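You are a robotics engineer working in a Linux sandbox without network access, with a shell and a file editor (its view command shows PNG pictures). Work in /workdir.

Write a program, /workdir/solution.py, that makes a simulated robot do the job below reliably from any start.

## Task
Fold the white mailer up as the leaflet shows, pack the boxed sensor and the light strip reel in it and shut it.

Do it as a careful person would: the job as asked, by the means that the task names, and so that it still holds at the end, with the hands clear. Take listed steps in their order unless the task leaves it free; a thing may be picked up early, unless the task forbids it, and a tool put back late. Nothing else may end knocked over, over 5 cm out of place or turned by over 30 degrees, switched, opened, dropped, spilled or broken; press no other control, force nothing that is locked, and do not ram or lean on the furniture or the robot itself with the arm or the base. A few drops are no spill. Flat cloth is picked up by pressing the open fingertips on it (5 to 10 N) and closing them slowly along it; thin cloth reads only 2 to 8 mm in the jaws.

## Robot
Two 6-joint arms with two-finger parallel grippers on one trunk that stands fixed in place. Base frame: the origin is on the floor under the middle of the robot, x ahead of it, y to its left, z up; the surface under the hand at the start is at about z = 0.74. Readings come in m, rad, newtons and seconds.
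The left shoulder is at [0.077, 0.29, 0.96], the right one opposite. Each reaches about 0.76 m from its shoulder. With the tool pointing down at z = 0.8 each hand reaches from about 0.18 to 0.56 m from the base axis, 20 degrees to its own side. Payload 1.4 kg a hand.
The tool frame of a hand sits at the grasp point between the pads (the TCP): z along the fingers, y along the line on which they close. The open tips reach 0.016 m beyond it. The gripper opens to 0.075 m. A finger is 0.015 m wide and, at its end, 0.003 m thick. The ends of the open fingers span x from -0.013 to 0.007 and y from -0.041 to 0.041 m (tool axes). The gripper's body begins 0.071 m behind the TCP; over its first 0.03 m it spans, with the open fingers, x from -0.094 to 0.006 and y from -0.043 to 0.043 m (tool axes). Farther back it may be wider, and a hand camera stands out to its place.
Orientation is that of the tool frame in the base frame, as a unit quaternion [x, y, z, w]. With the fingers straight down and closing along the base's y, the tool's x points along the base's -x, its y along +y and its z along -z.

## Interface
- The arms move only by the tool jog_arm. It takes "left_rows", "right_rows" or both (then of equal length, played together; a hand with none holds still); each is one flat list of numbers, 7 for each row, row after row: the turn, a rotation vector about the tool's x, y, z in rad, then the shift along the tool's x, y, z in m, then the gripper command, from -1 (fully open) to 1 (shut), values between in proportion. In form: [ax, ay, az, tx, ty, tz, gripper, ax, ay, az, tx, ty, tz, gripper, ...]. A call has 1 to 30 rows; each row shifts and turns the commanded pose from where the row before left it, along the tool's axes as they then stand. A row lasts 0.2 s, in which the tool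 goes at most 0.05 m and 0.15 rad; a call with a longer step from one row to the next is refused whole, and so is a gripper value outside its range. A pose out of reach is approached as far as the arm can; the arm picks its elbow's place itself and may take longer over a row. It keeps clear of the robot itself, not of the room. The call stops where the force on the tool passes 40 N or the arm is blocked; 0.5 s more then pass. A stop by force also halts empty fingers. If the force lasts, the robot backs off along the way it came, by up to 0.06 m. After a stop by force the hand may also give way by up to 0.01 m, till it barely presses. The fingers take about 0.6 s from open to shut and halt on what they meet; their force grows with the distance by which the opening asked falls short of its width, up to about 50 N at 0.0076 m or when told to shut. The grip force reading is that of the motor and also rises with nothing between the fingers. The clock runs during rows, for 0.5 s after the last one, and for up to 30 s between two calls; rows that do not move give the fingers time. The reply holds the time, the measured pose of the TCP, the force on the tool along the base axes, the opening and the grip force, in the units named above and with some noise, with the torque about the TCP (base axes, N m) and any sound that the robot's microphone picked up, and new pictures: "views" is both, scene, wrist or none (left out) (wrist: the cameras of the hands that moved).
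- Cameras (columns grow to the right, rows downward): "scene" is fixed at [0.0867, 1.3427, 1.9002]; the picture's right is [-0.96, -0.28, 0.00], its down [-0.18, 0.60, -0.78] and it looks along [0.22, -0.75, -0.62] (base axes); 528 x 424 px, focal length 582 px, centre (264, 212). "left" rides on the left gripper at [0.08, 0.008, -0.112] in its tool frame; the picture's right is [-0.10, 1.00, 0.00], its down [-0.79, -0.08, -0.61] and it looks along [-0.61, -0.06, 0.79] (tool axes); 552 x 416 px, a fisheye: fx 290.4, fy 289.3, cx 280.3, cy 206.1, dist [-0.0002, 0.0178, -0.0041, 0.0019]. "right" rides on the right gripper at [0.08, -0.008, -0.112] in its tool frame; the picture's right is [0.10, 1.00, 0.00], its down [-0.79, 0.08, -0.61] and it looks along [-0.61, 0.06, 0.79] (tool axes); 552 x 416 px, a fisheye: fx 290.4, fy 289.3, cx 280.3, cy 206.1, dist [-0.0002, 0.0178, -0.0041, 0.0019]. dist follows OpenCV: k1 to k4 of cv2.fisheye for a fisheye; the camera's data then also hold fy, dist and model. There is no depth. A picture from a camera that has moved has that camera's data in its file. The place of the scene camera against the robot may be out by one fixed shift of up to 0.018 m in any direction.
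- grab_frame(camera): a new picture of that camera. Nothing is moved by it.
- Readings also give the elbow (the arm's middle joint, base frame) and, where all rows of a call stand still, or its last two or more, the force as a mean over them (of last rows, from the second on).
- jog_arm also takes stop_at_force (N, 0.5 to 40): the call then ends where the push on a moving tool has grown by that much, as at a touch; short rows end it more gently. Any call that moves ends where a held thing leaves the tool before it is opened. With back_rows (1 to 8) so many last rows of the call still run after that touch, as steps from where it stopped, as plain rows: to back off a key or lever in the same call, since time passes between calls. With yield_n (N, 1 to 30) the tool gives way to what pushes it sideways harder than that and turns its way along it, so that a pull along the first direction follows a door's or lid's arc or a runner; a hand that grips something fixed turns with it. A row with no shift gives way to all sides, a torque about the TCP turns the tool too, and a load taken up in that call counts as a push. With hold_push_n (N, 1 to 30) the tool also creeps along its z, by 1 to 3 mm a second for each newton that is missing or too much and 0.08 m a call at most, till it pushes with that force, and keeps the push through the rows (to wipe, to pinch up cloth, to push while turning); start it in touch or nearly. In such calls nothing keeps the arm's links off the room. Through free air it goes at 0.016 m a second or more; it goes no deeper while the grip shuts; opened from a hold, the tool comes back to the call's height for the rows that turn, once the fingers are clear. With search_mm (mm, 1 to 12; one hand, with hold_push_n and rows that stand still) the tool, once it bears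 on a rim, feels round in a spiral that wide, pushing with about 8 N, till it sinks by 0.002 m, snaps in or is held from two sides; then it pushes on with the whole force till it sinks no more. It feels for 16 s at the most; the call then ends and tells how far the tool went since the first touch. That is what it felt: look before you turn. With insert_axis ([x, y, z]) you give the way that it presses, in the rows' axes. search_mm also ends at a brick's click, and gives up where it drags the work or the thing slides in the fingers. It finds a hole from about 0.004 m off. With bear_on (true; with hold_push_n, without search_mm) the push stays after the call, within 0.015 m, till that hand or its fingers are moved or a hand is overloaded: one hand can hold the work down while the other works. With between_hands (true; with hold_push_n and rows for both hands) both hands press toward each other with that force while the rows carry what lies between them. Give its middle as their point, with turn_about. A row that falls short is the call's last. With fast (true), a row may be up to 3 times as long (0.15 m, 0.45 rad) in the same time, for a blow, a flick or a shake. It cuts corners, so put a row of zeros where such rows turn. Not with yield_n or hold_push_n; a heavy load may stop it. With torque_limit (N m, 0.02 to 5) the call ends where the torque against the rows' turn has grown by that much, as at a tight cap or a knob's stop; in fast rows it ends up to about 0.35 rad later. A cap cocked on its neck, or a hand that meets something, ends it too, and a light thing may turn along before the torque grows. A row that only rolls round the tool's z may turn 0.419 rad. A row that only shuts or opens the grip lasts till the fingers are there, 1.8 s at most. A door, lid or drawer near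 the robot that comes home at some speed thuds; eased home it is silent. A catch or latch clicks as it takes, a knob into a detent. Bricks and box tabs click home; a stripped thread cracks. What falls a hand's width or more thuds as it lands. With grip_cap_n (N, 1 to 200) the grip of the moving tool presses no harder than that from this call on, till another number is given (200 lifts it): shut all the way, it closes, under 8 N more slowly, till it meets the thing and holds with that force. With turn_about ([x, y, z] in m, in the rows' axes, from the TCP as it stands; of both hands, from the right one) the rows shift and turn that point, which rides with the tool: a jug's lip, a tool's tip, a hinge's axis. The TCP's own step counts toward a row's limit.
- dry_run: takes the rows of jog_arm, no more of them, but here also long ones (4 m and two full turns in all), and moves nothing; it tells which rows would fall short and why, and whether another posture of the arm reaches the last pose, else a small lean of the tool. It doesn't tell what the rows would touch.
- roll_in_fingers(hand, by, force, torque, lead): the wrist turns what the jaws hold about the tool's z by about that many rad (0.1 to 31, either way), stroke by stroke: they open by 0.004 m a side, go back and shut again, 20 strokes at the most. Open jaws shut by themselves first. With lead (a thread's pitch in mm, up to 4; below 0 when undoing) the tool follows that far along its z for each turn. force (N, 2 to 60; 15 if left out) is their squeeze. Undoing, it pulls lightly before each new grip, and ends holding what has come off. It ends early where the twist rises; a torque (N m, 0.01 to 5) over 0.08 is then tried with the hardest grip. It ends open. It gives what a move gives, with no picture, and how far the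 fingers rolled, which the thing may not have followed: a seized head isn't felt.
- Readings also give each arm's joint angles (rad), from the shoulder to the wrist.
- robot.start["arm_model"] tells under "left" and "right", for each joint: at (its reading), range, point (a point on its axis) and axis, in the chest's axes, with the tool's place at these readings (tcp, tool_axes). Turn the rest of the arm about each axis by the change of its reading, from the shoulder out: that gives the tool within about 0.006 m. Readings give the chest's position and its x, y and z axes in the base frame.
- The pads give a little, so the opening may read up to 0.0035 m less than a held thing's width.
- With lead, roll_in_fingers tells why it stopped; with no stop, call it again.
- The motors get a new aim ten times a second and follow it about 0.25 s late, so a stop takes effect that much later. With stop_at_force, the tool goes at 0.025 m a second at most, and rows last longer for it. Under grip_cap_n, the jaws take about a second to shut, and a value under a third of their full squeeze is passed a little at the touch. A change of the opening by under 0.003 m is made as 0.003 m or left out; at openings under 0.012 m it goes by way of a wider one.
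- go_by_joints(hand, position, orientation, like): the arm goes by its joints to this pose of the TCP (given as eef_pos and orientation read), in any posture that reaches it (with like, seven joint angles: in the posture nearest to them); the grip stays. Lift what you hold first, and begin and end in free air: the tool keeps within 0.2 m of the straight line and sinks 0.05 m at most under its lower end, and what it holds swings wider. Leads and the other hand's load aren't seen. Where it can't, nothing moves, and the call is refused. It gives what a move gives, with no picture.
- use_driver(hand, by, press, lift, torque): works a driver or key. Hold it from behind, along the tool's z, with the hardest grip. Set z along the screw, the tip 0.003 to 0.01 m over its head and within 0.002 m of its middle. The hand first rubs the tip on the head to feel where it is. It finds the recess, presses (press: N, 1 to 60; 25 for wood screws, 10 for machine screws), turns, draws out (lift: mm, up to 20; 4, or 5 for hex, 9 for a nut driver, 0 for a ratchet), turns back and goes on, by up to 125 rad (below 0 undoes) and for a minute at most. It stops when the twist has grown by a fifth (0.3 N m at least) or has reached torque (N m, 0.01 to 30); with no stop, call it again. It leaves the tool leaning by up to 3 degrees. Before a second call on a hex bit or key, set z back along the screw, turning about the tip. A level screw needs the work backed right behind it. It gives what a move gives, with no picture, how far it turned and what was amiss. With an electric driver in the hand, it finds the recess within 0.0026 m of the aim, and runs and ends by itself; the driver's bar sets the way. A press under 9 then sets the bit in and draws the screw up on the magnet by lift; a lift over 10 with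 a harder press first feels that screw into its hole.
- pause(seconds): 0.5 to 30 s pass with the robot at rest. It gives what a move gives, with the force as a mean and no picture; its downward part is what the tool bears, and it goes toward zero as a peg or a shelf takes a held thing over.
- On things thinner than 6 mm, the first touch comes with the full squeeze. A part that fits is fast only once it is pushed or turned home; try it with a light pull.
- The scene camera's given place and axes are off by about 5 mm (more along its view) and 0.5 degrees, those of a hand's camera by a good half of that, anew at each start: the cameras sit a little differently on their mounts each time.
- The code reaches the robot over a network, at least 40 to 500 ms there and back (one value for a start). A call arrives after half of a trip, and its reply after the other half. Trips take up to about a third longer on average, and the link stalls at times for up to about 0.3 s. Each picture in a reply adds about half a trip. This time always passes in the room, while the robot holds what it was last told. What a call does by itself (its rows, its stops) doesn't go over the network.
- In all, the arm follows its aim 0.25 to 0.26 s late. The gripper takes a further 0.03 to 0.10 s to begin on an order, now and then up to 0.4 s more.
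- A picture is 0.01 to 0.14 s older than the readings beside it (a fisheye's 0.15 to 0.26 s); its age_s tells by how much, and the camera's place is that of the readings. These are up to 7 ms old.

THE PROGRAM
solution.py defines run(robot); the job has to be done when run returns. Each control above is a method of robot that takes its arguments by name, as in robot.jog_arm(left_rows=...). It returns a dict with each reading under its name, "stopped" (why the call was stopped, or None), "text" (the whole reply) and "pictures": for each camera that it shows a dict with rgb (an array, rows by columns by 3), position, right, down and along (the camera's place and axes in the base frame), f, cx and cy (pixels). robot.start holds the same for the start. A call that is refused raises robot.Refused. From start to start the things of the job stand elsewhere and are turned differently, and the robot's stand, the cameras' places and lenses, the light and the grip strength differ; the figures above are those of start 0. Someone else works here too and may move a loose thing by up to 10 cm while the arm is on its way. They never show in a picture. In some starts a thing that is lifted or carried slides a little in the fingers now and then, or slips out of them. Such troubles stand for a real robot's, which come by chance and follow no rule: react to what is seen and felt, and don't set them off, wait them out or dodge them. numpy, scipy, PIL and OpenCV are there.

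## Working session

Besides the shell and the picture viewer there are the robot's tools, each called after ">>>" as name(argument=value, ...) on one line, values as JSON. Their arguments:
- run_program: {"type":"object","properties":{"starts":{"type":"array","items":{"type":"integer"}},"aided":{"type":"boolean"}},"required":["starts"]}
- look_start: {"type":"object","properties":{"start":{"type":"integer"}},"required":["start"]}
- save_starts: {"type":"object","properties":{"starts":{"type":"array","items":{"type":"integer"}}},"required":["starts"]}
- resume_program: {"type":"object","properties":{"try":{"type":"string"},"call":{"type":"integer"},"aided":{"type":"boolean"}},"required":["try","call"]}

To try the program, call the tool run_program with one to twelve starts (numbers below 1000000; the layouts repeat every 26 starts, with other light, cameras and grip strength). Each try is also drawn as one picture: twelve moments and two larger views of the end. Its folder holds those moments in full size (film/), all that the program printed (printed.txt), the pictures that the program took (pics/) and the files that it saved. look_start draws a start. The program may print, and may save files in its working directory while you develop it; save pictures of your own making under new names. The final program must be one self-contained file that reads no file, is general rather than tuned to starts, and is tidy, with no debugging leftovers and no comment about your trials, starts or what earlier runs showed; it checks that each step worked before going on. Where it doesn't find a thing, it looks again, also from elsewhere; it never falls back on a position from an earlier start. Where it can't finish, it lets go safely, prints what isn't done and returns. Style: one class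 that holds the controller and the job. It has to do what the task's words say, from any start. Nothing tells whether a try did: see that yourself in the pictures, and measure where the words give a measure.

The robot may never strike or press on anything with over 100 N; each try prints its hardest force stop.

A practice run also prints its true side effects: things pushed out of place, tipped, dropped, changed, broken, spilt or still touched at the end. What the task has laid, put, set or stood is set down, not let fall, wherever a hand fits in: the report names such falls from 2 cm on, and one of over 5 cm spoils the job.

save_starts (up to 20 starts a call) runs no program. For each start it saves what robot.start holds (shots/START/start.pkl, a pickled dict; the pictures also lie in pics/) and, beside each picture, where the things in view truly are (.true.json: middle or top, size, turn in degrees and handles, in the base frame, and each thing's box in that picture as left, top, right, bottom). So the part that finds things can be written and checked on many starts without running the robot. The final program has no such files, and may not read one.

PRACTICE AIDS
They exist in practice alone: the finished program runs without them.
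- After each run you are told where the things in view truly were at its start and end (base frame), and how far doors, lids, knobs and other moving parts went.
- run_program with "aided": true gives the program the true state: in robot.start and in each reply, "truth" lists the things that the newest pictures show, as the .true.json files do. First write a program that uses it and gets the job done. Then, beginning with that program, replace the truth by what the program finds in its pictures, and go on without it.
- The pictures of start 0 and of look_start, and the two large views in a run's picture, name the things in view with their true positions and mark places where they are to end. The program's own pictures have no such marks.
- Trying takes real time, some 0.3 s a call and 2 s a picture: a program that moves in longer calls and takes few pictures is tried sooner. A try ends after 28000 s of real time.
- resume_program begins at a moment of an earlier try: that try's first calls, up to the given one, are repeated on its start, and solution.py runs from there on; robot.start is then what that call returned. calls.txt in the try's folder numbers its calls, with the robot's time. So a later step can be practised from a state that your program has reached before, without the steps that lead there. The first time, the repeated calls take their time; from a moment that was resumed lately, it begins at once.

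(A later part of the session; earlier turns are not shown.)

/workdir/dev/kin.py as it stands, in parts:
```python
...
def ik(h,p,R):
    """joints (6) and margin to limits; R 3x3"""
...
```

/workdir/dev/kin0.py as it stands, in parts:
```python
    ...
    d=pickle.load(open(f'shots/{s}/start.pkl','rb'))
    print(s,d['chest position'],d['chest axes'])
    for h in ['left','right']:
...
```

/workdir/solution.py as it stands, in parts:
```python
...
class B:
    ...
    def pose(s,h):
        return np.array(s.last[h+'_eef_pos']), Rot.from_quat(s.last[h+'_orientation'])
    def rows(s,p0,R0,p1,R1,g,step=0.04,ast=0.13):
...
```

>>> run_program(starts=[13])

```text
start 13: the program ran to its end; ended at 44 s after 33 calls; force stops 0; side effects: none; picture: runs/005_start13/film.png
truly, at the start (base frame, m): white mailer middle [0.484, -0.093, 0.741], turned -102.0 degrees; boxed sensor middle [0.55, 0.281, 0.749], turned 129.0 degrees; white mailer inside top [0.488, -0.094, 0.743], turned -102.0 degrees; light strip reel middle [0.523, -0.411, 0.748], turned 25.0 degrees; white mailer right front ear middle [0.376, -0.187, 0.741], turned to -0.0 degrees (shut 90.0, open 0.0); white mailer front wall middle [0.398, -0.075, 0.741], turned to 0.0 degrees (shut 90.0, open 0.0); white mailer right outer wall middle [0.458, -0.215, 0.741], turned to -0.0 degrees (shut 90.0, open 0.0); white mailer right wall top middle [0.451, -0.249, 0.741], turned to 0.0 degrees (shut 90.0, open 0.0); white mailer right inner wall middle [0.444, -0.283, 0.741], turned to 0.0 degrees (shut 90.0, open 0.0); white mailer left front ear middle [0.423, 0.038, 0.741], turned to -0.0 degrees (shut 90.0, open 0.0); white mailer right back ear middle [0.545, -0.223, 0.741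], turned to 0.0 degrees (shut 90.0, open 0.0); white mailer back wall middle [0.57, -0.111, 0.741], turned to -0.0 degrees (shut 90.0, open 0.0); white mailer left outer wall middle [0.51, 0.029, 0.741], turned to -0.0 degrees (shut 90.0, open 0.0); white mailer left wall top middle [0.517, 0.064, 0.741], turned to 0.0 degrees (shut 90.0, open 0.0); white mailer left back ear middle [0.593, 0.002, 0.741], turned to 0.0 degrees (shut 90.0, open 0.0); white mailer right lid wing middle [0.633, -0.232, 0.741], turned to 0.0 degrees (shut 90.0, open 0.0)
truly, at the end (base frame, m): white mailer middle [0.484, -0.093, 0.741], turned -102.0 degrees; boxed sensor middle [0.55, 0.281, 0.749], turned 129.0 degrees; white mailer inside top [0.488, -0.094, 0.743], turned -102.0 degrees; light strip reel middle [0.523, -0.411, 0.748], turned 25.0 degrees; white mailer left front ear middle [0.423, 0.038, 0.741], turned to -0.0 degrees (shut 90.0, open 0.0); white mailer front wall middle [0.398, -0.075, 0.741], turned to 0.0 degrees (shut 90.0, open 0.0); white mailer left outer wall middle [0.51, 0.029, 0.741], turned to -0.0 degrees (shut 90.0, open 0.0); white mailer left wall top middle [0.517, 0.064, 0.741], turned to 0.0 degrees (shut 90.0, open 0.0); white mailer left back ear middle [0.593, 0.002, 0.741], turned to 0.0 degrees (shut 90.0, open 0.0); white mailer back wall middle [0.57, -0.111, 0.741], turned to -0.0 degrees (shut 90.0, open 0.0); white mailer left inner wall middle [0.525, 0.097, 0.741], turned to 0.0 degrees (shut 90.0, open 0.0); white mailer right front ear middle [0.376, -0.187, 0.741], turned to -0.0 degrees (shut 90.0, open 0.0); white mailer right outer wall middle [0.458, -0.215, 0.741], turned to -0.0 degrees (shut 90.0, open 0.0); white mailer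 right inner wall middle [0.444, -0.283, 0.741], turned to 0.0 degrees (shut 90.0, open 0.0); white mailer right back ear middle [0.545, -0.223, 0.741], turned to 0.0 degrees (shut 90.0, open 0.0); white mailer left lid wing middle [0.677, -0.026, 0.741], turned to 0.0 degrees (shut 90.0, open 0.0)
truly, parts that move: white mailer right front ear turns from 90 (shut) to 0 (open) degrees: -0 at the start, -0 to -0 on the way, -0 at the end; white mailer front wall turns from 90 (shut) to 0 (open) degrees: 0 at the start, 0 to 0 on the way, 0 at the end; white mailer right outer wall turns from 90 (shut) to 0 (open) degrees: -0 at the start, -0 to -0 on the way, -0 at the end; white mailer right wall top turns from 90 (shut) to 0 (open) degrees: 0 at the start, 0 to 0 on the way, 0 at the end; white mailer right inner wall turns from 90 (shut) to 0 (open) degrees: 0 at the start, 0 to 0 on the way, 0 at the end; white mailer left front ear turns from 90 (shut) to 0 (open) degrees: -0 at the start, -0 to -0 on the way, -0 at the end; white mailer right back ear turns from 90 (shut) to 0 (open) degrees: 0 at the start, 0 to 0 on the way, 0 at the end; white mailer back wall turns from 90 (shut) to 0 (open) degrees: -0 at the start, -0 to -0 on the way, -0 at the end
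ik (array([-0.3386,  0.1172,  1.8202,  1.2043,  1.5708, -0.3386]), np.float64(0.33174076031834865))
right err [-0.0083  0.0057 -0.0031] [ 0.002  0.018 -0.036] None [-1.7, 0.4, -1.2] t 2.1 []
ik (array([0.3724, 0.5743, 1.401 , 1.1664, 1.5708, 0.3724]), np.float64(0.3696471794806735))
left err [-0.0036  0.0049  0.0019] [-0.008 -0.004 -0.026] None [-2.7, 0.3, -0.9] t 4.7 []
[0.3973 0.1511 0.9023]
[0.3974 0.1511 0.9024]
[0.3975 0.151  0.9024]
[0.3976 0.1509 0.9015] [-3.4, 1.7, -1.6]
[0.3975 0.151  0.901 ] [-2.4, 0.8, 0.7]
[0.3976 0.1511 0.9009] [-0.7, 0.4, -0.1]
[0.3975 0.1509 0.9002] [-1.5, 1.5, 0.0]
[0.3989 0.1502 0.8998] [-1.0, 0.8, -0.5]
[0.4    0.1501 0.8979] [-1.0, 0.3, 0.7]
[0.4005 0.1501 0.8977] [0.4, 0.4, 1.9]
[0.4005 0.1502 0.8977] [-0.3, 0.4, 0.5]
[0.4005 0.1503 0.8977] [-1.4, 0.3, -0.3]
[0.4003 0.15   0.8977] [-1.3, 0.8, -0.2]
[0.3992 0.1505 0.8979] [-1.9, 0.7, -1.1]
[0.3988 0.1506 0.8991] [-2.8, 1.1, -1.0]
[0.3988 0.1514 0.8993] [-1.6, 0.5, 0.3]
[0.3992 0.1521 0.8995] [-1.7, 0.1, -0.5]
[0.3994 0.1523 0.8994] [-0.8, 0.4, -0.8]
[0.3998 0.1538 0.8993] [1.8, -0.1, 0.3]
[0.4003 0.155  0.8993] [0.2, -1.6, 0.6]
[0.401  0.1571 0.8993] [0.9, -1.5, 1.1]
[0.4009 0.1572 0.8993] [1.4, -1.0, -0.1]
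[0.4007 0.1566 0.8993] [1.0, -0.6, 0.7]
[0.4003 0.1559 0.8994] [-1.1, 0.4, -0.5]
[0.4002 0.1554 0.8994] [-1.0, 0.9, -0.6]
[0.4001 0.1549 0.8994] [-2.1, 1.8, -0.4]
[0.3999 0.1537 0.8994] [-2.7, 2.0, -0.5]
ik (array([0.427 , 0.7935, 0.9195, 0.5739, 1.6733, 0.2937]), np.float64(0.5792897483815236))
left err [-0.011  0.002  0.   ] [0.0041 0.0514 0.0122] None [-3.7, 2.8, -1.5] t 37.5 []
ik (array([0.4034, 1.3017, 0.2402, 0.6858, 1.6596, 0.2741]), np.float64(-0.2257711362983166))
left err [-0.0217 -0.0048  0.0297] [-0.0112 -0.0199 -0.0021] None [-2.1, 0.2, -0.6] t 39.1 ['left hand out of reach, approached as far as the arm can: row 2 (row 2: the arm is stretched; short by 0.004 m and 0.0 rad)']
ik (array([0.3571, 1.1232, 0.353 , 0.6172, 1.6277, 0.2433]), np.float64(0.0128429168018908))
left err [ 0.0016  0.0046 -0.0263] [0.026  0.0403 0.0157] None [-0.5, -0.3, -0.3] t 40.7 []
ik (array([0.6539, 1.0276, 0.6006, 1.24  , 1.5351, 0.2924]), np.float64(0.26043465048931425))
left err [0.0073 0.0077 0.018 ] [-0.013  -0.0713 -0.0241] None [-4.6, 3.5, -2.0] t 43.4 []
```

```bash
cd /workdir; ls runs/005_start13/pics; python3 - <<'E'
import cv2,glob,numpy as np
f=sorted(glob.glob('runs/005_start13/pics/*left.png'))[1:]
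ims=[cv2.imread(x) for x in f]
cv2.imwrite('/tmp/m.png',np.vstack([np.hstack(ims[:2]),np.hstack(ims[2:4])]))
E
```

```text
000_left.json
000_left.png
000_right.json
000_right.png
000_scene.json
000_scene.png
036_left.json
036_left.png
037_left.json
037_left.png
037_scene.json
037_scene.png
038_left.json
038_left.png
038_scene.json
038_scene.png
039_left.json
039_left.png
039_scene.json
039_scene.png
```

View /tmp/m.png

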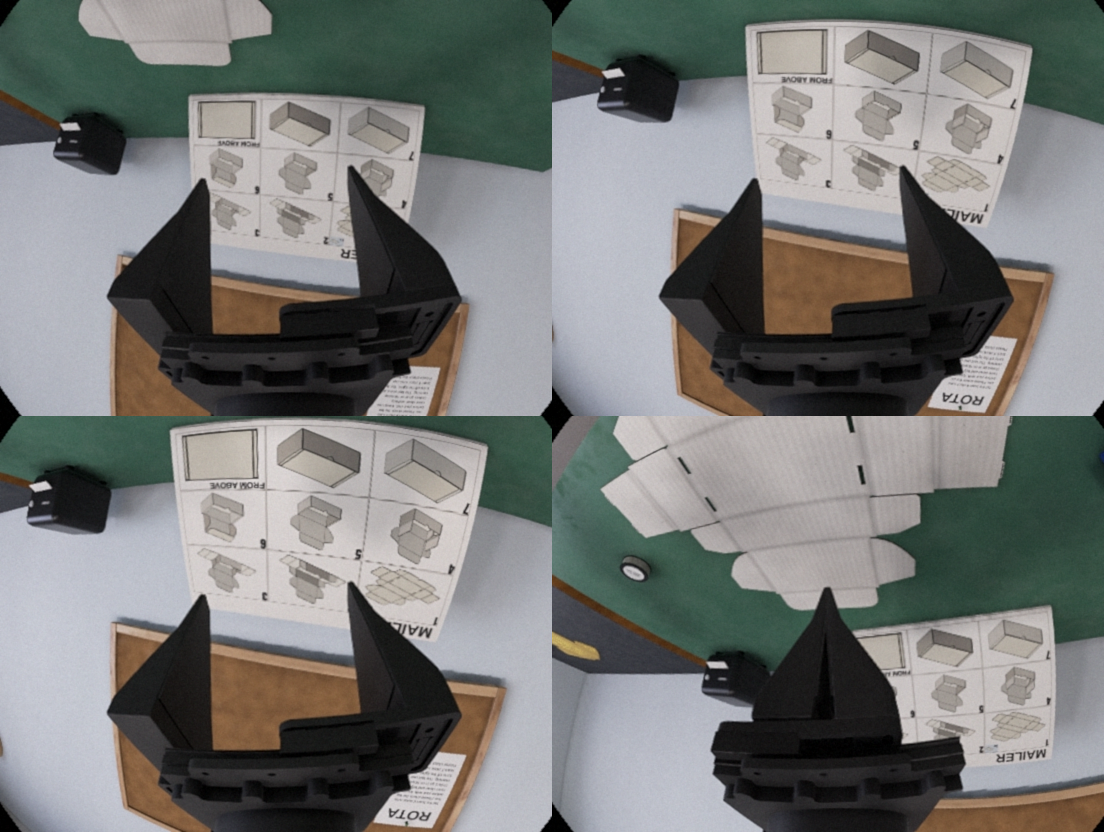

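```bash
cd /workdir; python3 - <<'E'
import cv2,glob,numpy as np
im=cv2.imread('runs/005_start13/pics/038_left.png')[0:230,160:500]
cv2.imwrite('/tmp/m.png',cv2.resize(im[::-1,::-1],None,fx=4,fy=4,interpolation=cv2.INTER_CUBIC))
E
```

```text
(no output)
```

View /tmp/m.png

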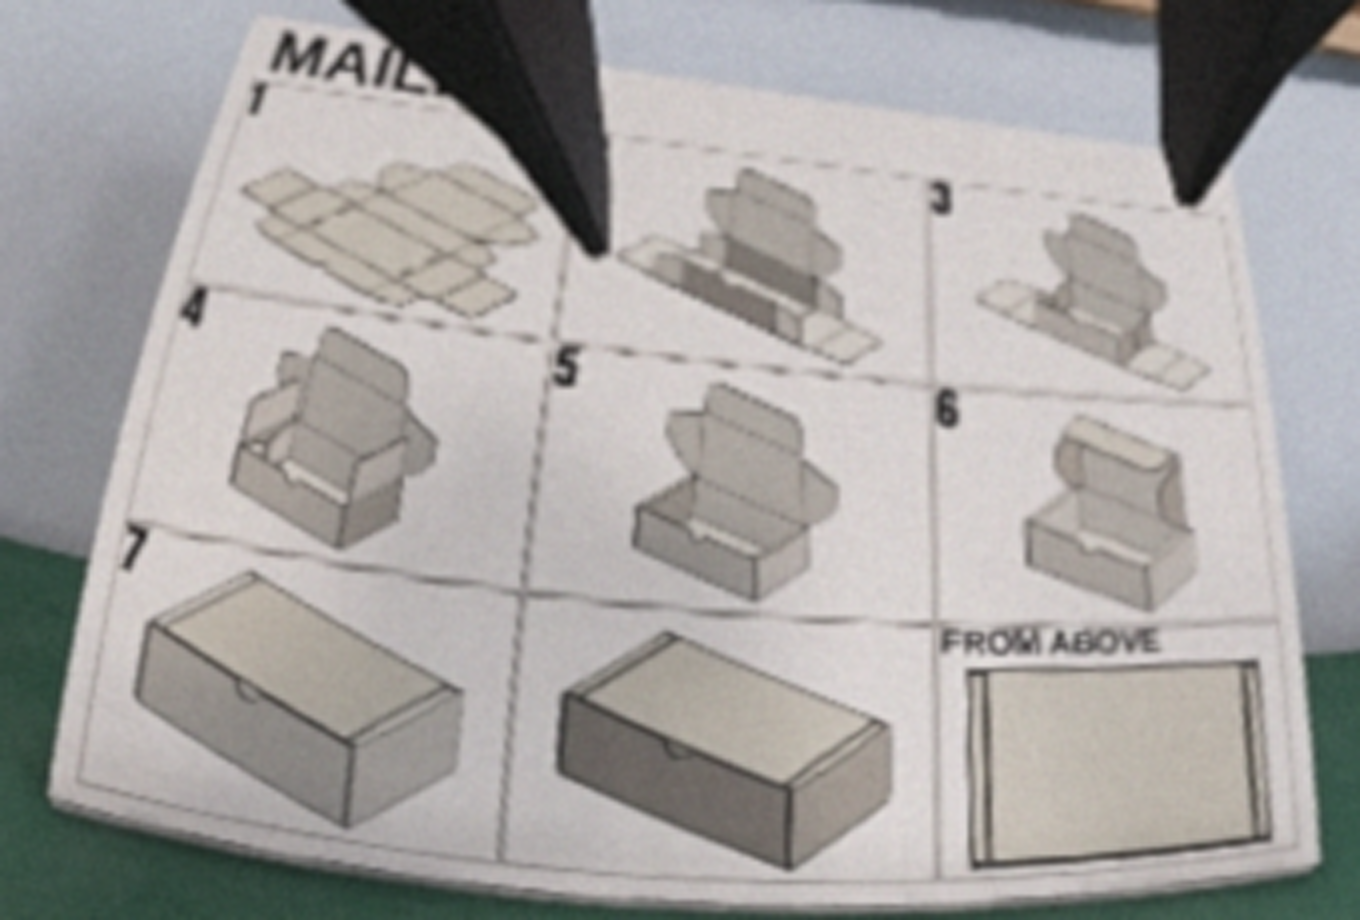

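```bash
cd /workdir; cat > dev/base0.py <<'E'
import pickle, time
class B:
    def __init__(s, robot, cmd=None, g=None):
        s.r=robot; s.last=robot.start; s.g=g or {'left':-1,'right':-1}; s.shots=[]
        s.cmd={h:s.pose(h) for h in ('left','right')}
        s.truth={}; s.note()
    def note(s):
        for t in s.last.get('truth',[]) or []: s.truth[t['name'].replace('white mailer ','')]=t
    def pose(s,h):
        return np.array(s.last[h+'_eef_pos']), Rot.from_quat(s.last[h+'_orientation']).as_matrix()
    def rows(s,h,ways,step=0.04,ast=0.13):
        p,R=s.cmd[h]; R=Rot.from_matrix(R); out=[]
        for p1,R1 in ways:
            p1=np.array(p1,float); R1=Rot.from_matrix(R1); p0,R0=p,R
            n=int(max(1,np.ceil(np.linalg.norm(p1-p0)/step),np.ceil((R0.inv()*R1).magnitude()/ast)))
            sl=Slerp([0,1],Rot.concatenate([R0,R1]))
            for i in range(1,n+1):
                q=p0+(p1-p0)*i/n; Q=sl(i/n)
                out+=list((R.inv()*Q).as_rotvec())+list(R.inv().apply(q-p))+[s.g[h]]; p,R=q,Q
        s.cmd[h]=(p,R.as_matrix())
        return [float(x) for x in out]
    def jog(s,**k):
        s.last=s.r.jog_arm(**k); s.note()
        x=[l for l in s.last['text'].split('\n') if not l.startswith(('left_','right_','t:','chest','pictures')) and 'joints allow' not in l]
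        if x: print('   !!',x)
        return s.last
    def path(s,h,ways,step=0.04,ast=0.13,**k):
        for p,R in ways:
            q,m=ik(h,np.array(p,float),R)
            if m<0.02: print('IK!',h,p,q,m)
        rows=s.rows(h,ways,step,ast)
        while rows:
            s.jog(**{h+'_rows':rows[:210]},**k); rows=rows[210:]
    def go(s,h,p,R=None,say=True,**k):
        if R is None: R=s.cmd[h][1]
        s.path(h,[(p,R)],**k)
        p1,R1=s.pose(h)
        if say: print(h,'at',p1,'err',p1-p,Rot.from_matrix(R1@R.T).as_rotvec(),s.last[h+'_force'],'t',s.last['t'])
    def snap(s,cam,tag=''):
        r=s.r.grab_frame(camera=cam)
        for t in r.get('truth',[]) or []: s.truth[t['name'].replace('white mailer ','')]=t
        s.shots.append(dict(tag=tag,cam=cam,pic=r['pictures'][cam],read={k:v for k,v in s.last.items() if k not in('pictures',)},truth=dict(s.truth),cmd=dict(s.cmd)))
        return r['pictures'][cam]
    def save(s): pickle.dump(s.shots,open('shots.pkl','wb'))
    def mframe(s):
        m=s.truth['white mailer']; a=np.radians(m['yaw']+90)
        return np.array(m['centre']),Rot.from_rotvec([0,0,a]).as_matrix()
def tool(az,tilt,roll=0):
    """tool frame: leaning by tilt (deg) so that it points outward along az; roll about own z"""
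    return (Rot.from_euler('z',az,degrees=True)*Rot.from_euler('y',-tilt,degrees=True)).as_matrix()@np.diag([-1.,1,-1])@Rot.from_euler('z',roll,degrees=True).as_matrix()
E
cat dev/kin.py dev/base0.py > solution.py; cat >> solution.py <<'E'
def run(robot):
    t0=time.time()
    b=B(robot)
    c,M=b.mframe(); print(c)
    b.go('right',[0.25,-0.45,0.95],tool(0,0))
    b.g['left']=1
    for p,az,t in [([0.45,0.05,0.95],-30,10),([0.45,0.0,0.9],0,10),([0.42,0.15,0.85],0,0),([0.5,0.0,0.85],-30,20),([0.6,0.0,0.85],-30,30),([0.45,-0.1,0.85],-50,30),([0.38,0.0,0.82],-20,0),([0.5,0.1,0.82],0,10)]:
        b.go('left',p,tool(az,t))
        r=robot.pause(seconds=0.5); b.last=r
        b.snap('left')
    print(time.time()-t0)
    # look at the right gripper with the left camera
    b.go('left',[0.35,0.06,0.95],tool(-90,70))
    for g in (-1,1):
      b.g['right']=g
      for az in (0,45,90,-45,-90):
        b.go('right',[0.35,-0.1,0.90],tool(az,0) if az>-80 else tool(-60,0))
        r=robot.pause(seconds=0.5); b.last=r
        b.snap('left')
    b.save()
    print(time.time()-t0)
E
```

```text
(no output)
```

>>> run_program(starts=[11], aided=true)

```text
start 11: the program ran to its end; ended at 64 s after 56 calls; force stops 0; side effects: none; picture: runs/006_start11/film.png
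truly, at the start (base frame, m): white mailer middle [0.413, 0.002, 0.741], turned -74.0 degrees; boxed sensor middle [0.352, 0.436, 0.749], turned -175.0 degrees; white mailer inside top [0.417, 0.003, 0.743], turned -74.0 degrees; light strip reel middle [0.461, -0.386, 0.748], turned -156.0 degrees; white mailer right front ear middle [0.36, -0.132, 0.741], turned to -0.0 degrees (shut 90.0, open 0.0); white mailer right outer wall middle [0.447, -0.118, 0.741], turned to -0.0 degrees (shut 90.0, open 0.0); white mailer right wall top middle [0.456, -0.152, 0.741], turned to 0.0 degrees (shut 90.0, open 0.0); white mailer right inner wall middle [0.465, -0.185, 0.741], turned to 0.0 degrees (shut 90.0, open 0.0); white mailer left inner wall middle [0.361, 0.189, 0.741], turned to 0.0 degrees (shut 90.0, open 0.0); white mailer left wall top middle [0.37, 0.156, 0.741], turned to 0.0 degrees (shut 90.0, open 0.0); white mailer front wall middle [0.329, -0.021, 0.741], turned to 0.0 degrees (shut 90.0, open 0.0); white mailer left outer wall middle [0.379, 0.123, 0.741], turned to -0.0 degrees (shut 90.0, open 0.0); white mailer left front ear middle [0.299, 0.09, 0.741], turned to -0.0 degrees (shut 90.0, open 0.0); white mailer left back ear middle [0.466, 0.136, 0.741], turned to 0.0 degrees (shut 90.0, open 0.0); white mailer right back ear middle [0.527, -0.085, 0.741], turned to 0.0 degrees (shut 90.0, open 0.0); white mailer back wall middle [0.498, 0.026, 0.741], turned to -0.0 degrees (shut 90.0, open 0.0)
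truly, at the end (base frame, m): white mailer middle [0.413, 0.002, 0.741], turned -74.0 degrees; boxed sensor middle [0.352, 0.436, 0.749], turned -175.0 degrees; white mailer inside top [0.417, 0.003, 0.743], turned -74.0 degrees; light strip reel middle [0.461, -0.386, 0.748], turned -156.0 degrees; white mailer right front ear middle [0.36, -0.132, 0.741], turned to -0.0 degrees (shut 90.0, open 0.0); white mailer front wall middle [0.329, -0.021, 0.741], turned to 0.0 degrees (shut 90.0, open 0.0); white mailer right outer wall middle [0.447, -0.118, 0.741], turned to -0.0 degrees (shut 90.0, open 0.0); white mailer right wall top middle [0.456, -0.152, 0.741], turned to 0.0 degrees (shut 90.0, open 0.0); white mailer right inner wall middle [0.465, -0.185, 0.741], turned to 0.0 degrees (shut 90.0, open 0.0); white mailer left front ear middle [0.299, 0.09, 0.741], turned to -0.0 degrees (shut 90.0, open 0.0); white mailer left outer wall middle [0.379, 0.123, 0.741], turned to -0.0 degrees (shut 90.0, open 0.0); white mailer right back ear middle [0.527, -0.085, 0.741], turned to 0.0 degrees (shut 90.0, open 0.0); white mailer left wall top middle [0.37, 0.156, 0.741], turned to 0.0 degrees (shut 90.0, open 0.0); white mailer back wall middle [0.498, 0.026, 0.741], turned to -0.0 degrees (shut 90.0, open 0.0); white mailer left inner wall middle [0.361, 0.189, 0.741], turned to 0.0 degrees (shut 90.0, open 0.0); white mailer left back ear middle [0.466, 0.136, 0.741], turned to 0.0 degrees (shut 90.0, open 0.0)
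truly, parts that move: white mailer right front ear turns from 90 (shut) to 0 (open) degrees: -0 at the start, -0 to -0 on the way, -0 at the end; white mailer right outer wall turns from 90 (shut) to 0 (open) degrees: -0 at the start, -0 to -0 on the way, -0 at the end; white mailer right wall top turns from 90 (shut) to 0 (open) degrees: 0 at the start, 0 to 0 on the way, 0 at the end; white mailer right inner wall turns from 90 (shut) to 0 (open) degrees: 0 at the start, 0 to 0 on the way, 0 at the end; white mailer left inner wall turns from 90 (shut) to 0 (open) degrees: 0 at the start, 0 to 0 on the way, 0 at the end; white mailer left wall top turns from 90 (shut) to 0 (open) degrees: 0 at the start, 0 to 0 on the way, 0 at the end; white mailer front wall turns from 90 (shut) to 0 (open) degrees: 0 at the start, 0 to 0 on the way, 0 at the end; white mailer left outer wall turns from 90 (shut) to 0 (open) degrees: -0 at the start, -0 to -0 on the way, -0 at the end
0034  0.0014] [-0.002  0.014 -0.044] [-1.5, -0.7, 0.0] t 2.2
left at [0.451  0.0481 0.9539] err [ 0.001  -0.0019  0.0039] [-0.0221 -0.0221  0.0314] [-3.1, 1.1, -1.4] t 3.8
left at [0.4483 0.0026 0.9052] err [-0.0017  0.0026  0.0052] [-0.0086  0.0043 -0.0389] [-4.4, 3.3, -2.2] t 6.5
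left at [0.4148 0.1511 0.8413] err [-0.0052  0.0011 -0.0087] [0.032 0.034 0.022] [2.7, -1.0, -0.6] t 9.3
left at [ 0.4926 -0.0008  0.8557] err [-0.0074 -0.0008  0.0057] [-0.0138  0.0147  0.0278] [-3.3, 2.8, 0.0] t 12.1
IK! left [0.6, 0.0, 0.85] [ 0.5058  1.3418  0.2402  1.0361  1.5619 -0.0154] -0.23236981480423127
   !! ["left hand out of reach, approached as far as the arm can: row 3 (row 3: the arm can't take that pose from this posture; short by 0.024 m and 0.035 rad)"]
left at [ 0.5791 -0.0001  0.8615] err [-0.0209 -0.0001  0.0115] [0.0057 0.0021 0.0206] [-2.5, 0.8, 0.3] t 14.5
left at [ 0.4242 -0.0977  0.8413] err [-0.0258  0.0023 -0.0087] [0.0515 0.0569 0.0199] [2.6, -4.0, 0.6] t 17.3
left at [ 0.3593 -0.005   0.8265] err [-0.0207 -0.005   0.0065] [ 0.0048  0.0154 -0.0375] [1.2, -1.4, -0.3] t 20.3
left at [0.4627 0.1003 0.8164] err [-0.0373  0.0003 -0.0036] [ 0.03    0.0745 -0.0215] [1.7, 0.1, -0.6] t 22.9
16.258196592330933
left at [0.3336 0.0578 0.9546] err [-0.0164 -0.0022  0.0046] [0.052  0.0621 0.0394] [2.0, -0.4, 0.9] t 27.7
right at [ 0.3461 -0.1004  0.8997] err [-0.0039 -0.0004 -0.0003] [ 0.018 -0.006  0.03 ] [-1.4, -0.9, -0.8] t 30.3
right at [ 0.3488 -0.099   0.901 ] err [-0.0012  0.001   0.001 ] [ 0.0164 -0.0083 -0.0426] [-1.2, -1.7, 0.4] t 33.5
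right at [ 0.3492 -0.1001  0.8953] err [-0.0008 -0.0001 -0.0047] [-0.0085  0.0198 -0.0495] [2.4, 1.9, -0.7] t 36.7
right at [ 0.3466 -0.1008  0.8967] err [-0.0034 -0.0008 -0.0033] [-0.005   0.0194  0.0552] [3.2, 1.9, 0.5] t 42.3
right at [ 0.3458 -0.0993  0.8958] err [-0.0042  0.0007 -0.0042] [-0.0041  0.0209  0.0439] [1.9, 2.0, 0.3] t 44.6
right at [ 0.3494 -0.1     0.9016] err [-0.0006  0.      0.0016] [ 0.012 -0.01  -0.048] [-2.5, -1.3, 0.0] t 48.2
right at [ 0.349  -0.0993  0.9021] err [-0.001   0.0007  0.0021] [ 0.012  -0.008  -0.0444] [-1.7, -1.2, -0.3] t 51.4
right at [ 0.3472 -0.1012  0.8951] err [-0.0028 -0.0012 -0.0049] [-0.0127  0.0212 -0.0495] [2.4, 1.9, -1.0] t 54.6
right at [ 0.3473 -0.0999  0.8957] err [-0.0027  0.0001 -0.0043] [-0.005   0.0194  0.0533] [2.3, 1.5, 0.1] t 60.2
right at [ 0.3461 -0.0994  0.8943] err [-0.0039  0.0006 -0.0057] [-0.0076  0.0229  0.0412] [0.9, 2.0, 0.9] t 62.6
40.51790904998779
```

```bash
cd /workdir; ls runs/*11/
```

```text
calls.txt
film
film.png
pics
printed.txt
shots.pkl
solution.py
```

```bash
cd /workdir; cat > dev/view.py <<'E'
import sys,pickle,cv2,numpy as np,glob
# usage: view.py run idx-range cols scale
run=glob.glob('/workdir/runs/%s*'%sys.argv[1])[0]
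S=pickle.load(open(run+'/shots.pkl','rb'))
idx=eval('np.r_[%s]'%sys.argv[2]) if len(sys.argv)>2 and sys.argv[2]!='all' else range(len(S))
cols=int(sys.argv[3]) if len(sys.argv)>3 else 3
sc=float(sys.argv[4]) if len(sys.argv)>4 else 1
ims=[]
for i in idx:
    if i>=len(S): continue
    im=S[i]['pic']['rgb'][:,:,::-1].copy()
    im=(255*(im/255.)**0.7).astype(np.uint8)
    im=cv2.resize(im,(int(552*sc),int(416*sc)),interpolation=cv2.INTER_AREA if sc<1 else cv2.INTER_CUBIC)
    cv2.putText(im,'%d %s %s'%(i,S[i]['cam'][0],S[i]['tag']),(4,14),0,0.5,(0,255,255),1,cv2.LINE_AA); ims.append(im)
while len(ims)%cols: ims.append(ims[0]*0)
cv2.imwrite('/tmp/m.png',np.vstack([np.hstack(ims[i:i+cols]) for i in range(0,len(ims),cols)]))
print(len(S))
E
python3 dev/view.py 006 0:8,8,9,10,12,13,14,15 3
```

```text
18
```

View /tmp/m.png

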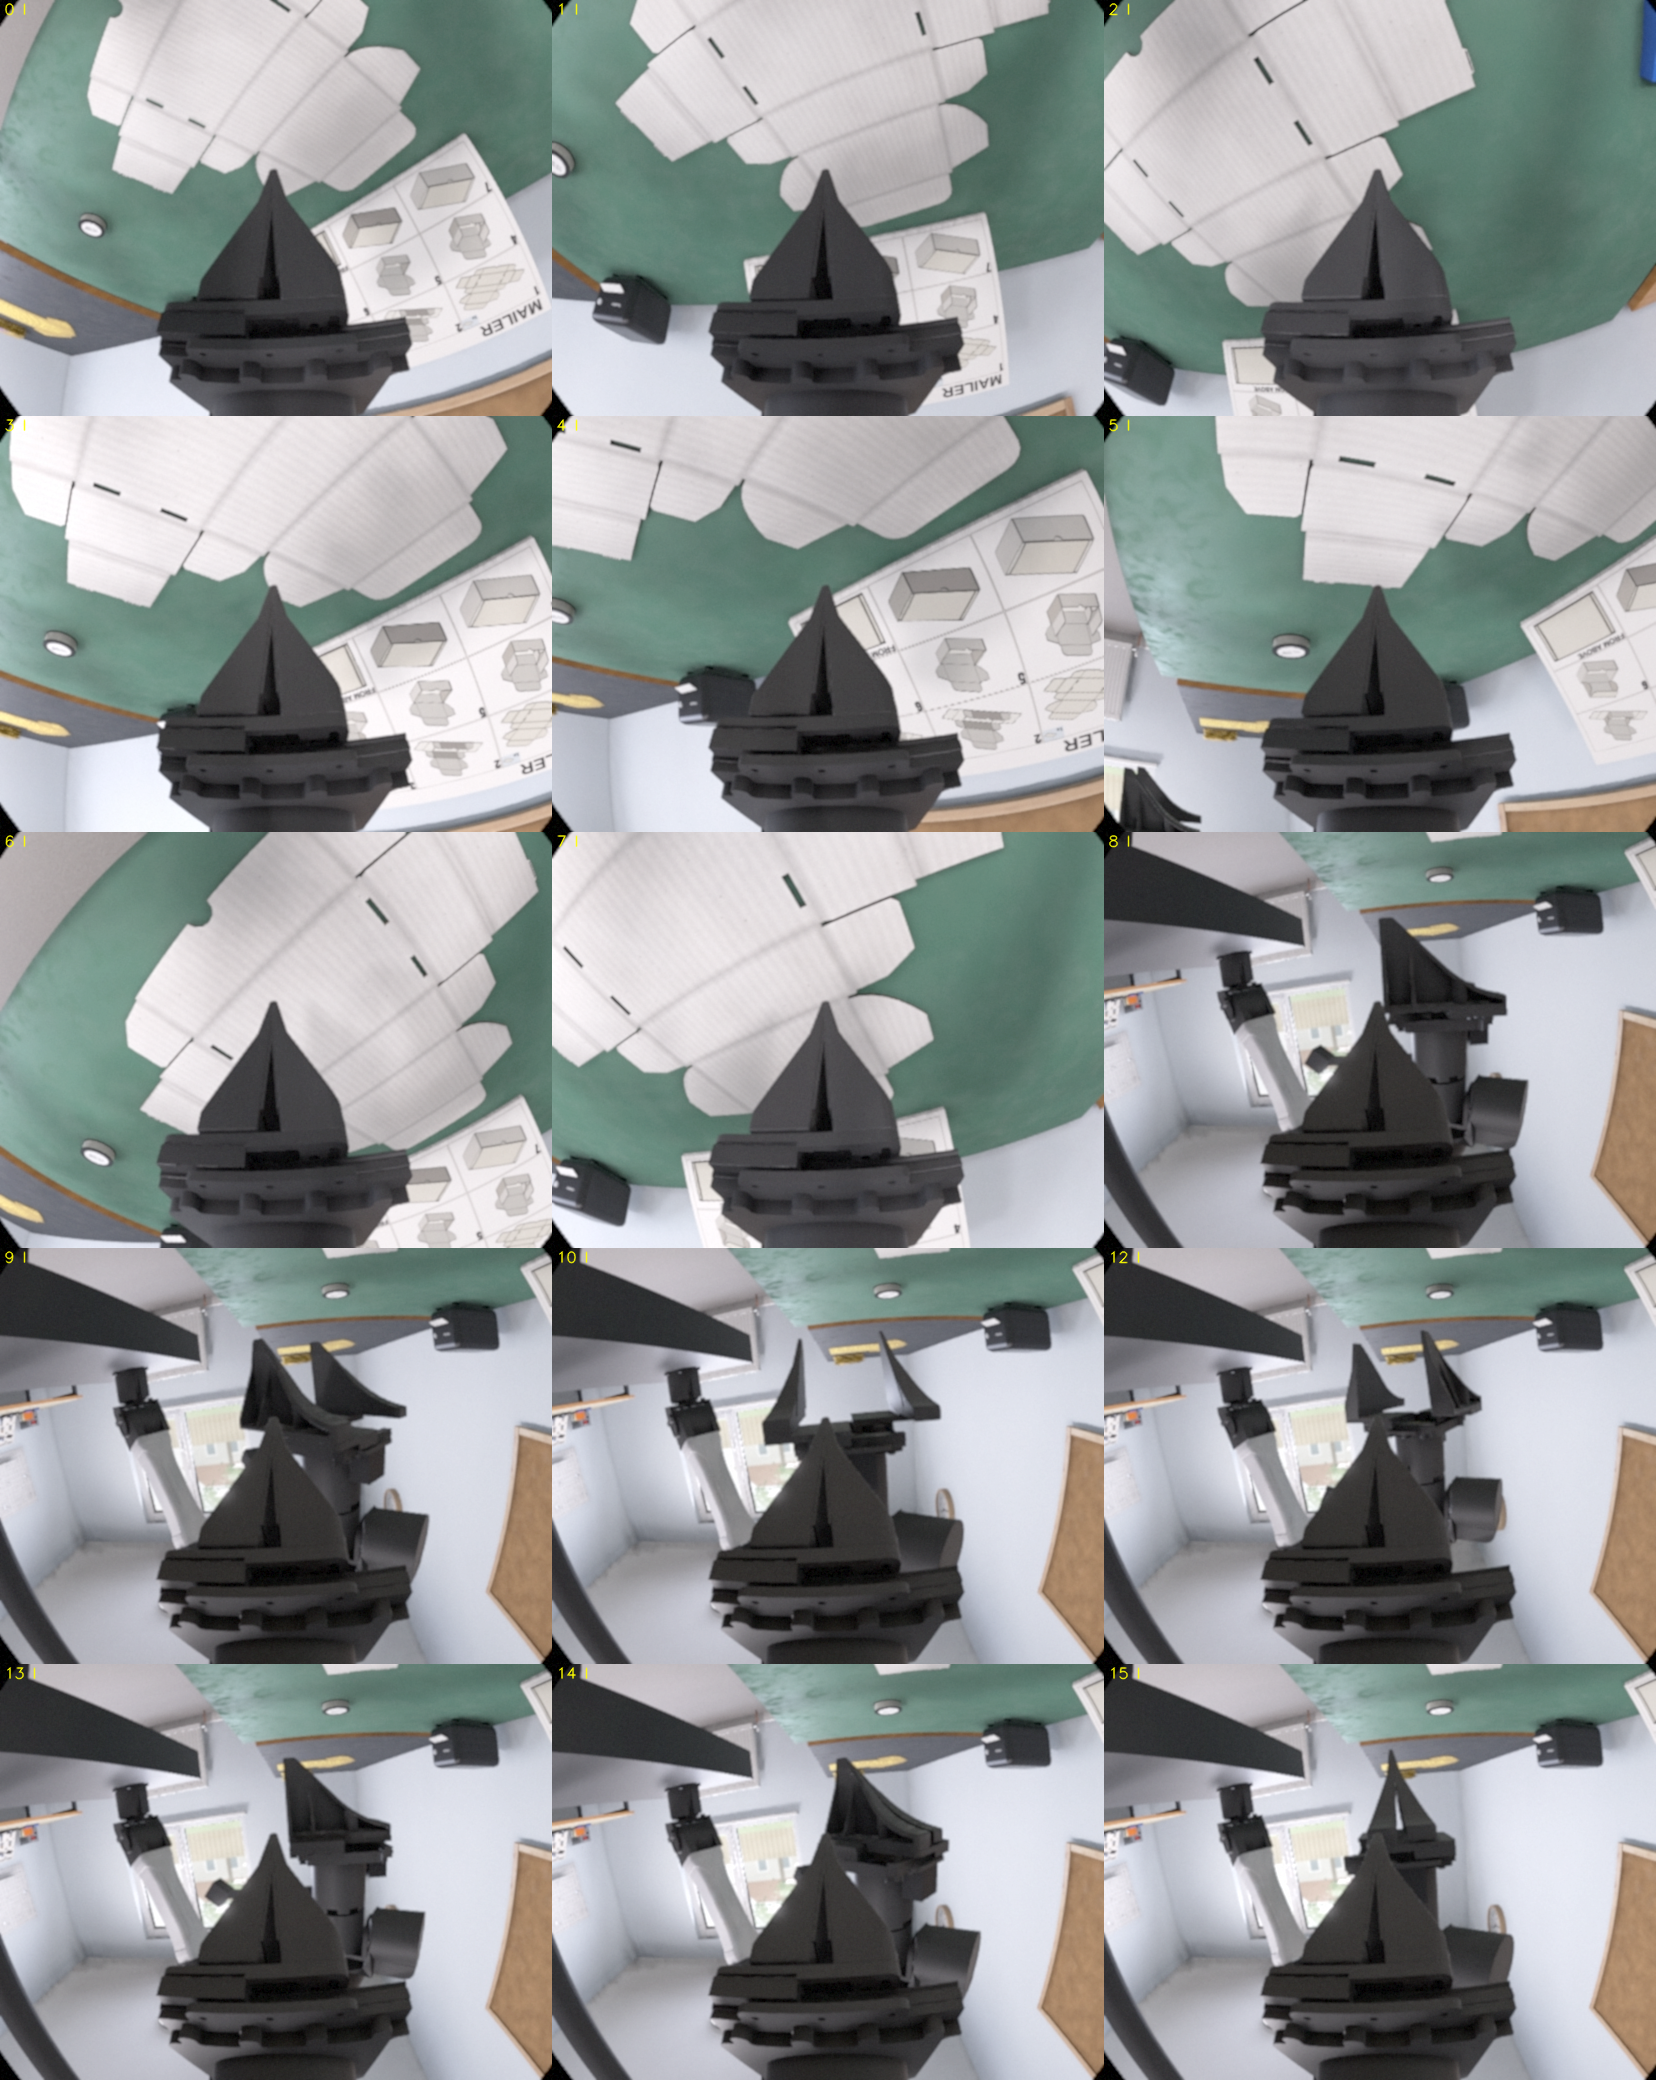

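```bash
cd /workdir; cat > dev/cam.py <<'E'
import numpy as np, cv2
def camR(pic):
    R=np.c_[pic['right'],pic['down'],pic['along']]; u,_,v=np.linalg.svd(R); return u@v
def project(pic,P,pos=None,R=None):
    R=camR(pic) if R is None else R; pos=pic['position'] if pos is None else pos
    c=(np.asarray(P)-pos)@R
    if pic.get('model')=='fisheye':
        r=np.hypot(c[...,0],c[...,1])+1e-12; th=np.arctan2(r,c[...,2]); k=pic['dist']; t2=th*th
        d=th*(1+t2*(k[0]+t2*(k[1]+t2*(k[2]+t2*k[3]))))/r
        return np.stack([pic['cx']+pic['f']*d*c[...,0],pic['cy']+pic['fy']*d*c[...,1]],-1)
    z=np.maximum(c[...,2],1e-3)
    return np.stack([pic['cx']+pic['f']*c[...,0]/z,pic['cy']+pic['f']*c[...,1]/z],-1)
def rays(pic,uv,R=None):
    R=camR(pic) if R is None else R; uv=np.asarray(uv,float)
    x=(uv[...,0]-pic['cx'])/pic['f']; y=(uv[...,1]-pic['cy'])/pic.get('fy',pic['f'])
    if pic.get('model')=='fisheye':
        d=np.hypot(x,y)+1e-12; th=d.copy(); k=pic['dist']
        for _ in range(8):
            t2=th*th; th=d/(1+t2*(k[0]+t2*(k[1]+t2*(k[2]+t2*k[3]))))
        c=np.stack([np.sin(th)*x/d,np.sin(th)*y/d,np.cos(th)],-1)
    else:
        c=np.stack([x,y,np.ones_like(x)],-1); c/=np.linalg.norm(c,axis=-1,keepdims=True)
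    return c@R.T
def ortho(pic,o,u,v,ur,vr,res,pos=None,R=None):
    a=np.arange(ur[0],ur[1],res); b=np.arange(vr[0],vr[1],res)
    P=o+a[None,:,None]*u+b[:,None,None]*v
    m=project(pic,P,pos,R).astype(np.float32)
    return cv2.remap(pic['rgb'],m[...,0],m[...,1],cv2.INTER_CUBIC)
def grid(im,ur,vr,res,step=0.01):
    im=im.copy()
    for x in np.arange(np.ceil(ur[0]/step),ur[1]/step):
        X=int(round((x*step-ur[0])/res)); 
        im[::4,min(X,im.shape[1]-1)]=(255,0,0) if x%5==0 else (0,160,255)
        if x%2==0: cv2.putText(im,'%d'%round(x*step*1000),(X-8,10),0,0.35,(255,255,0),1)
    for y in np.arange(np.ceil(vr[0]/step),vr[1]/step):
        Y=int(round((y*step-vr[0])/res)); im[min(Y,im.shape[0]-1),::4]=(255,0,0) if y%5==0 else (0,160,255)
        if y%2==0: cv2.putText(im,'%d'%round(y*step*1000),(0,Y+4),0,0.35,(255,255,0),1)
    return im
E
python3 - <<'E'
import sys; sys.path.insert(0,'dev')
from cam import *; from kin import *
import pickle
S=pickle.load(open('runs/006_start11/shots.pkl','rb'))
out=[]
for i,ax,off in [(13,0,(0,0.0,0)),(15,1,(0.0,0,0)),(10,1,(0,0,0))]:
    s=S[i]; p=np.array(s['read']['right_eef_pos']); R=Rot.from_quat(s['read']['right_orientation']).as_matrix()
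    print((s['pic']['position']-p)@R)
    ur=(-0.11,0.11) if ax==0 else (-0.08,0.08)
    im=ortho(s['pic'],p+R@np.array(off),R[:,ax],R[:,2],ur,(-0.25,0.04),0.0003)
    im=(255*(im/255.)**0.5).astype(np.uint8)
    out.append(grid(im,ur,(-0.25,0.04),0.0003))
cv2.imwrite('/tmp/m.png',np.hstack(out)[:,:,::-1])
E
```

```text
[ 0.0192  0.2917 -0.0176]
[-0.2911  0.019  -0.0307]
[-0.29    0.0206 -0.0295]
```

View /tmp/m.png

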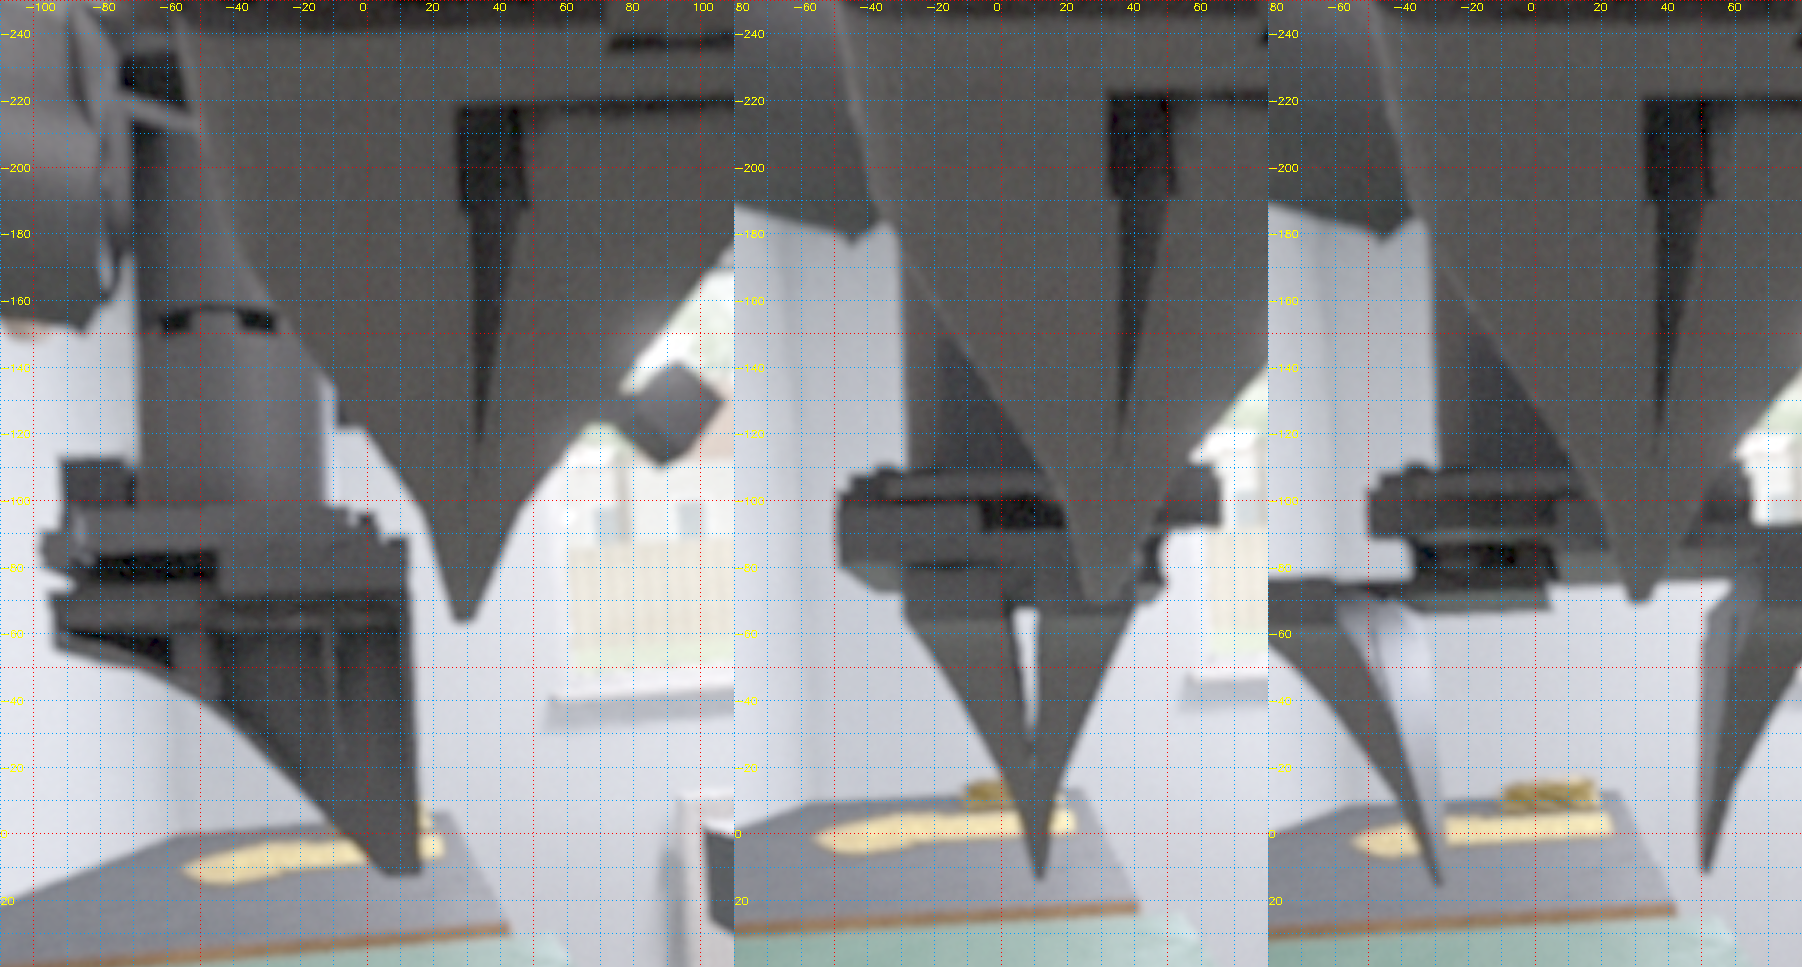

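```bash
cd /workdir; python3 - <<'E'
import sys; sys.path.insert(0,'dev')
from cam import *; from kin import *
import pickle,json
# average the rectified scene pictures
acc=[]
ur=(-0.14,0.31); vr=(-0.25,0.25); res=0.0005
for s in [2,7,12,13,15,19,3,6]:
    d=pickle.load(open(f'shots/{s}/start.pkl','rb'))
    m=[t for t in json.load(open(f'shots/{s}/pics/000_scene.true.json'))['things'] if t['name']=='white mailer'][0]
    M=Rot.from_euler('z',m['yaw']+90,degrees=True).as_matrix(); c=np.array(m['centre']); c[2]=0.743
    im=ortho(d['pictures']['scene'],c,M[:,0],M[:,1],ur,vr,res).astype(np.float32)
    g=im.min(2); g=g/np.median(g[400:600,200:400])
    if acc:
        w=np.eye(2,3,dtype=np.float32)
        _,w=cv2.findTransformECC(cv2.GaussianBlur(acc[0],(0,0),6),cv2.GaussianBlur(g,(0,0),6),w,cv2.MOTION_AFFINE)
        _,w=cv2.findTransformECC(acc[0],g,w,cv2.MOTION_AFFINE)
        print(w.ravel())
        g=cv2.warpAffine(g,w,g.shape[::-1],flags=cv2.INTER_LINEAR|cv2.WARP_INVERSE_MAP)
    acc.append(g)
g=np.clip(np.median(acc,0)*220,0,255).astype(np.uint8)
g=cv2.resize(g,None,fx=1.5,fy=1.5,interpolation=cv2.INTER_CUBIC)
cv2.imwrite('/tmp/m.png',grid(np.dstack([g]*3),ur,vr,res/1.5)[:,:,::-1])
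E
```

```text
[  1.0022   0.0137  -2.5974  -0.0077   1.0025 -75.548 ]
[  0.9907   0.0174  17.7638  -0.0149   0.9859 -30.3607]
[ 1.0106  0.0111 36.5508 -0.0062  1.0047  8.2377]
[  0.9973   0.0189  -3.302   -0.017    0.993  -28.1795]
[  0.9901   0.0165  24.8824  -0.0135   0.9821 -35.6886]
[ 0.9983  0.0198 15.0803 -0.0132  1.0028 30.0292]
[  0.9813   0.0124  24.109   -0.0083   0.9825 -43.0965]
```

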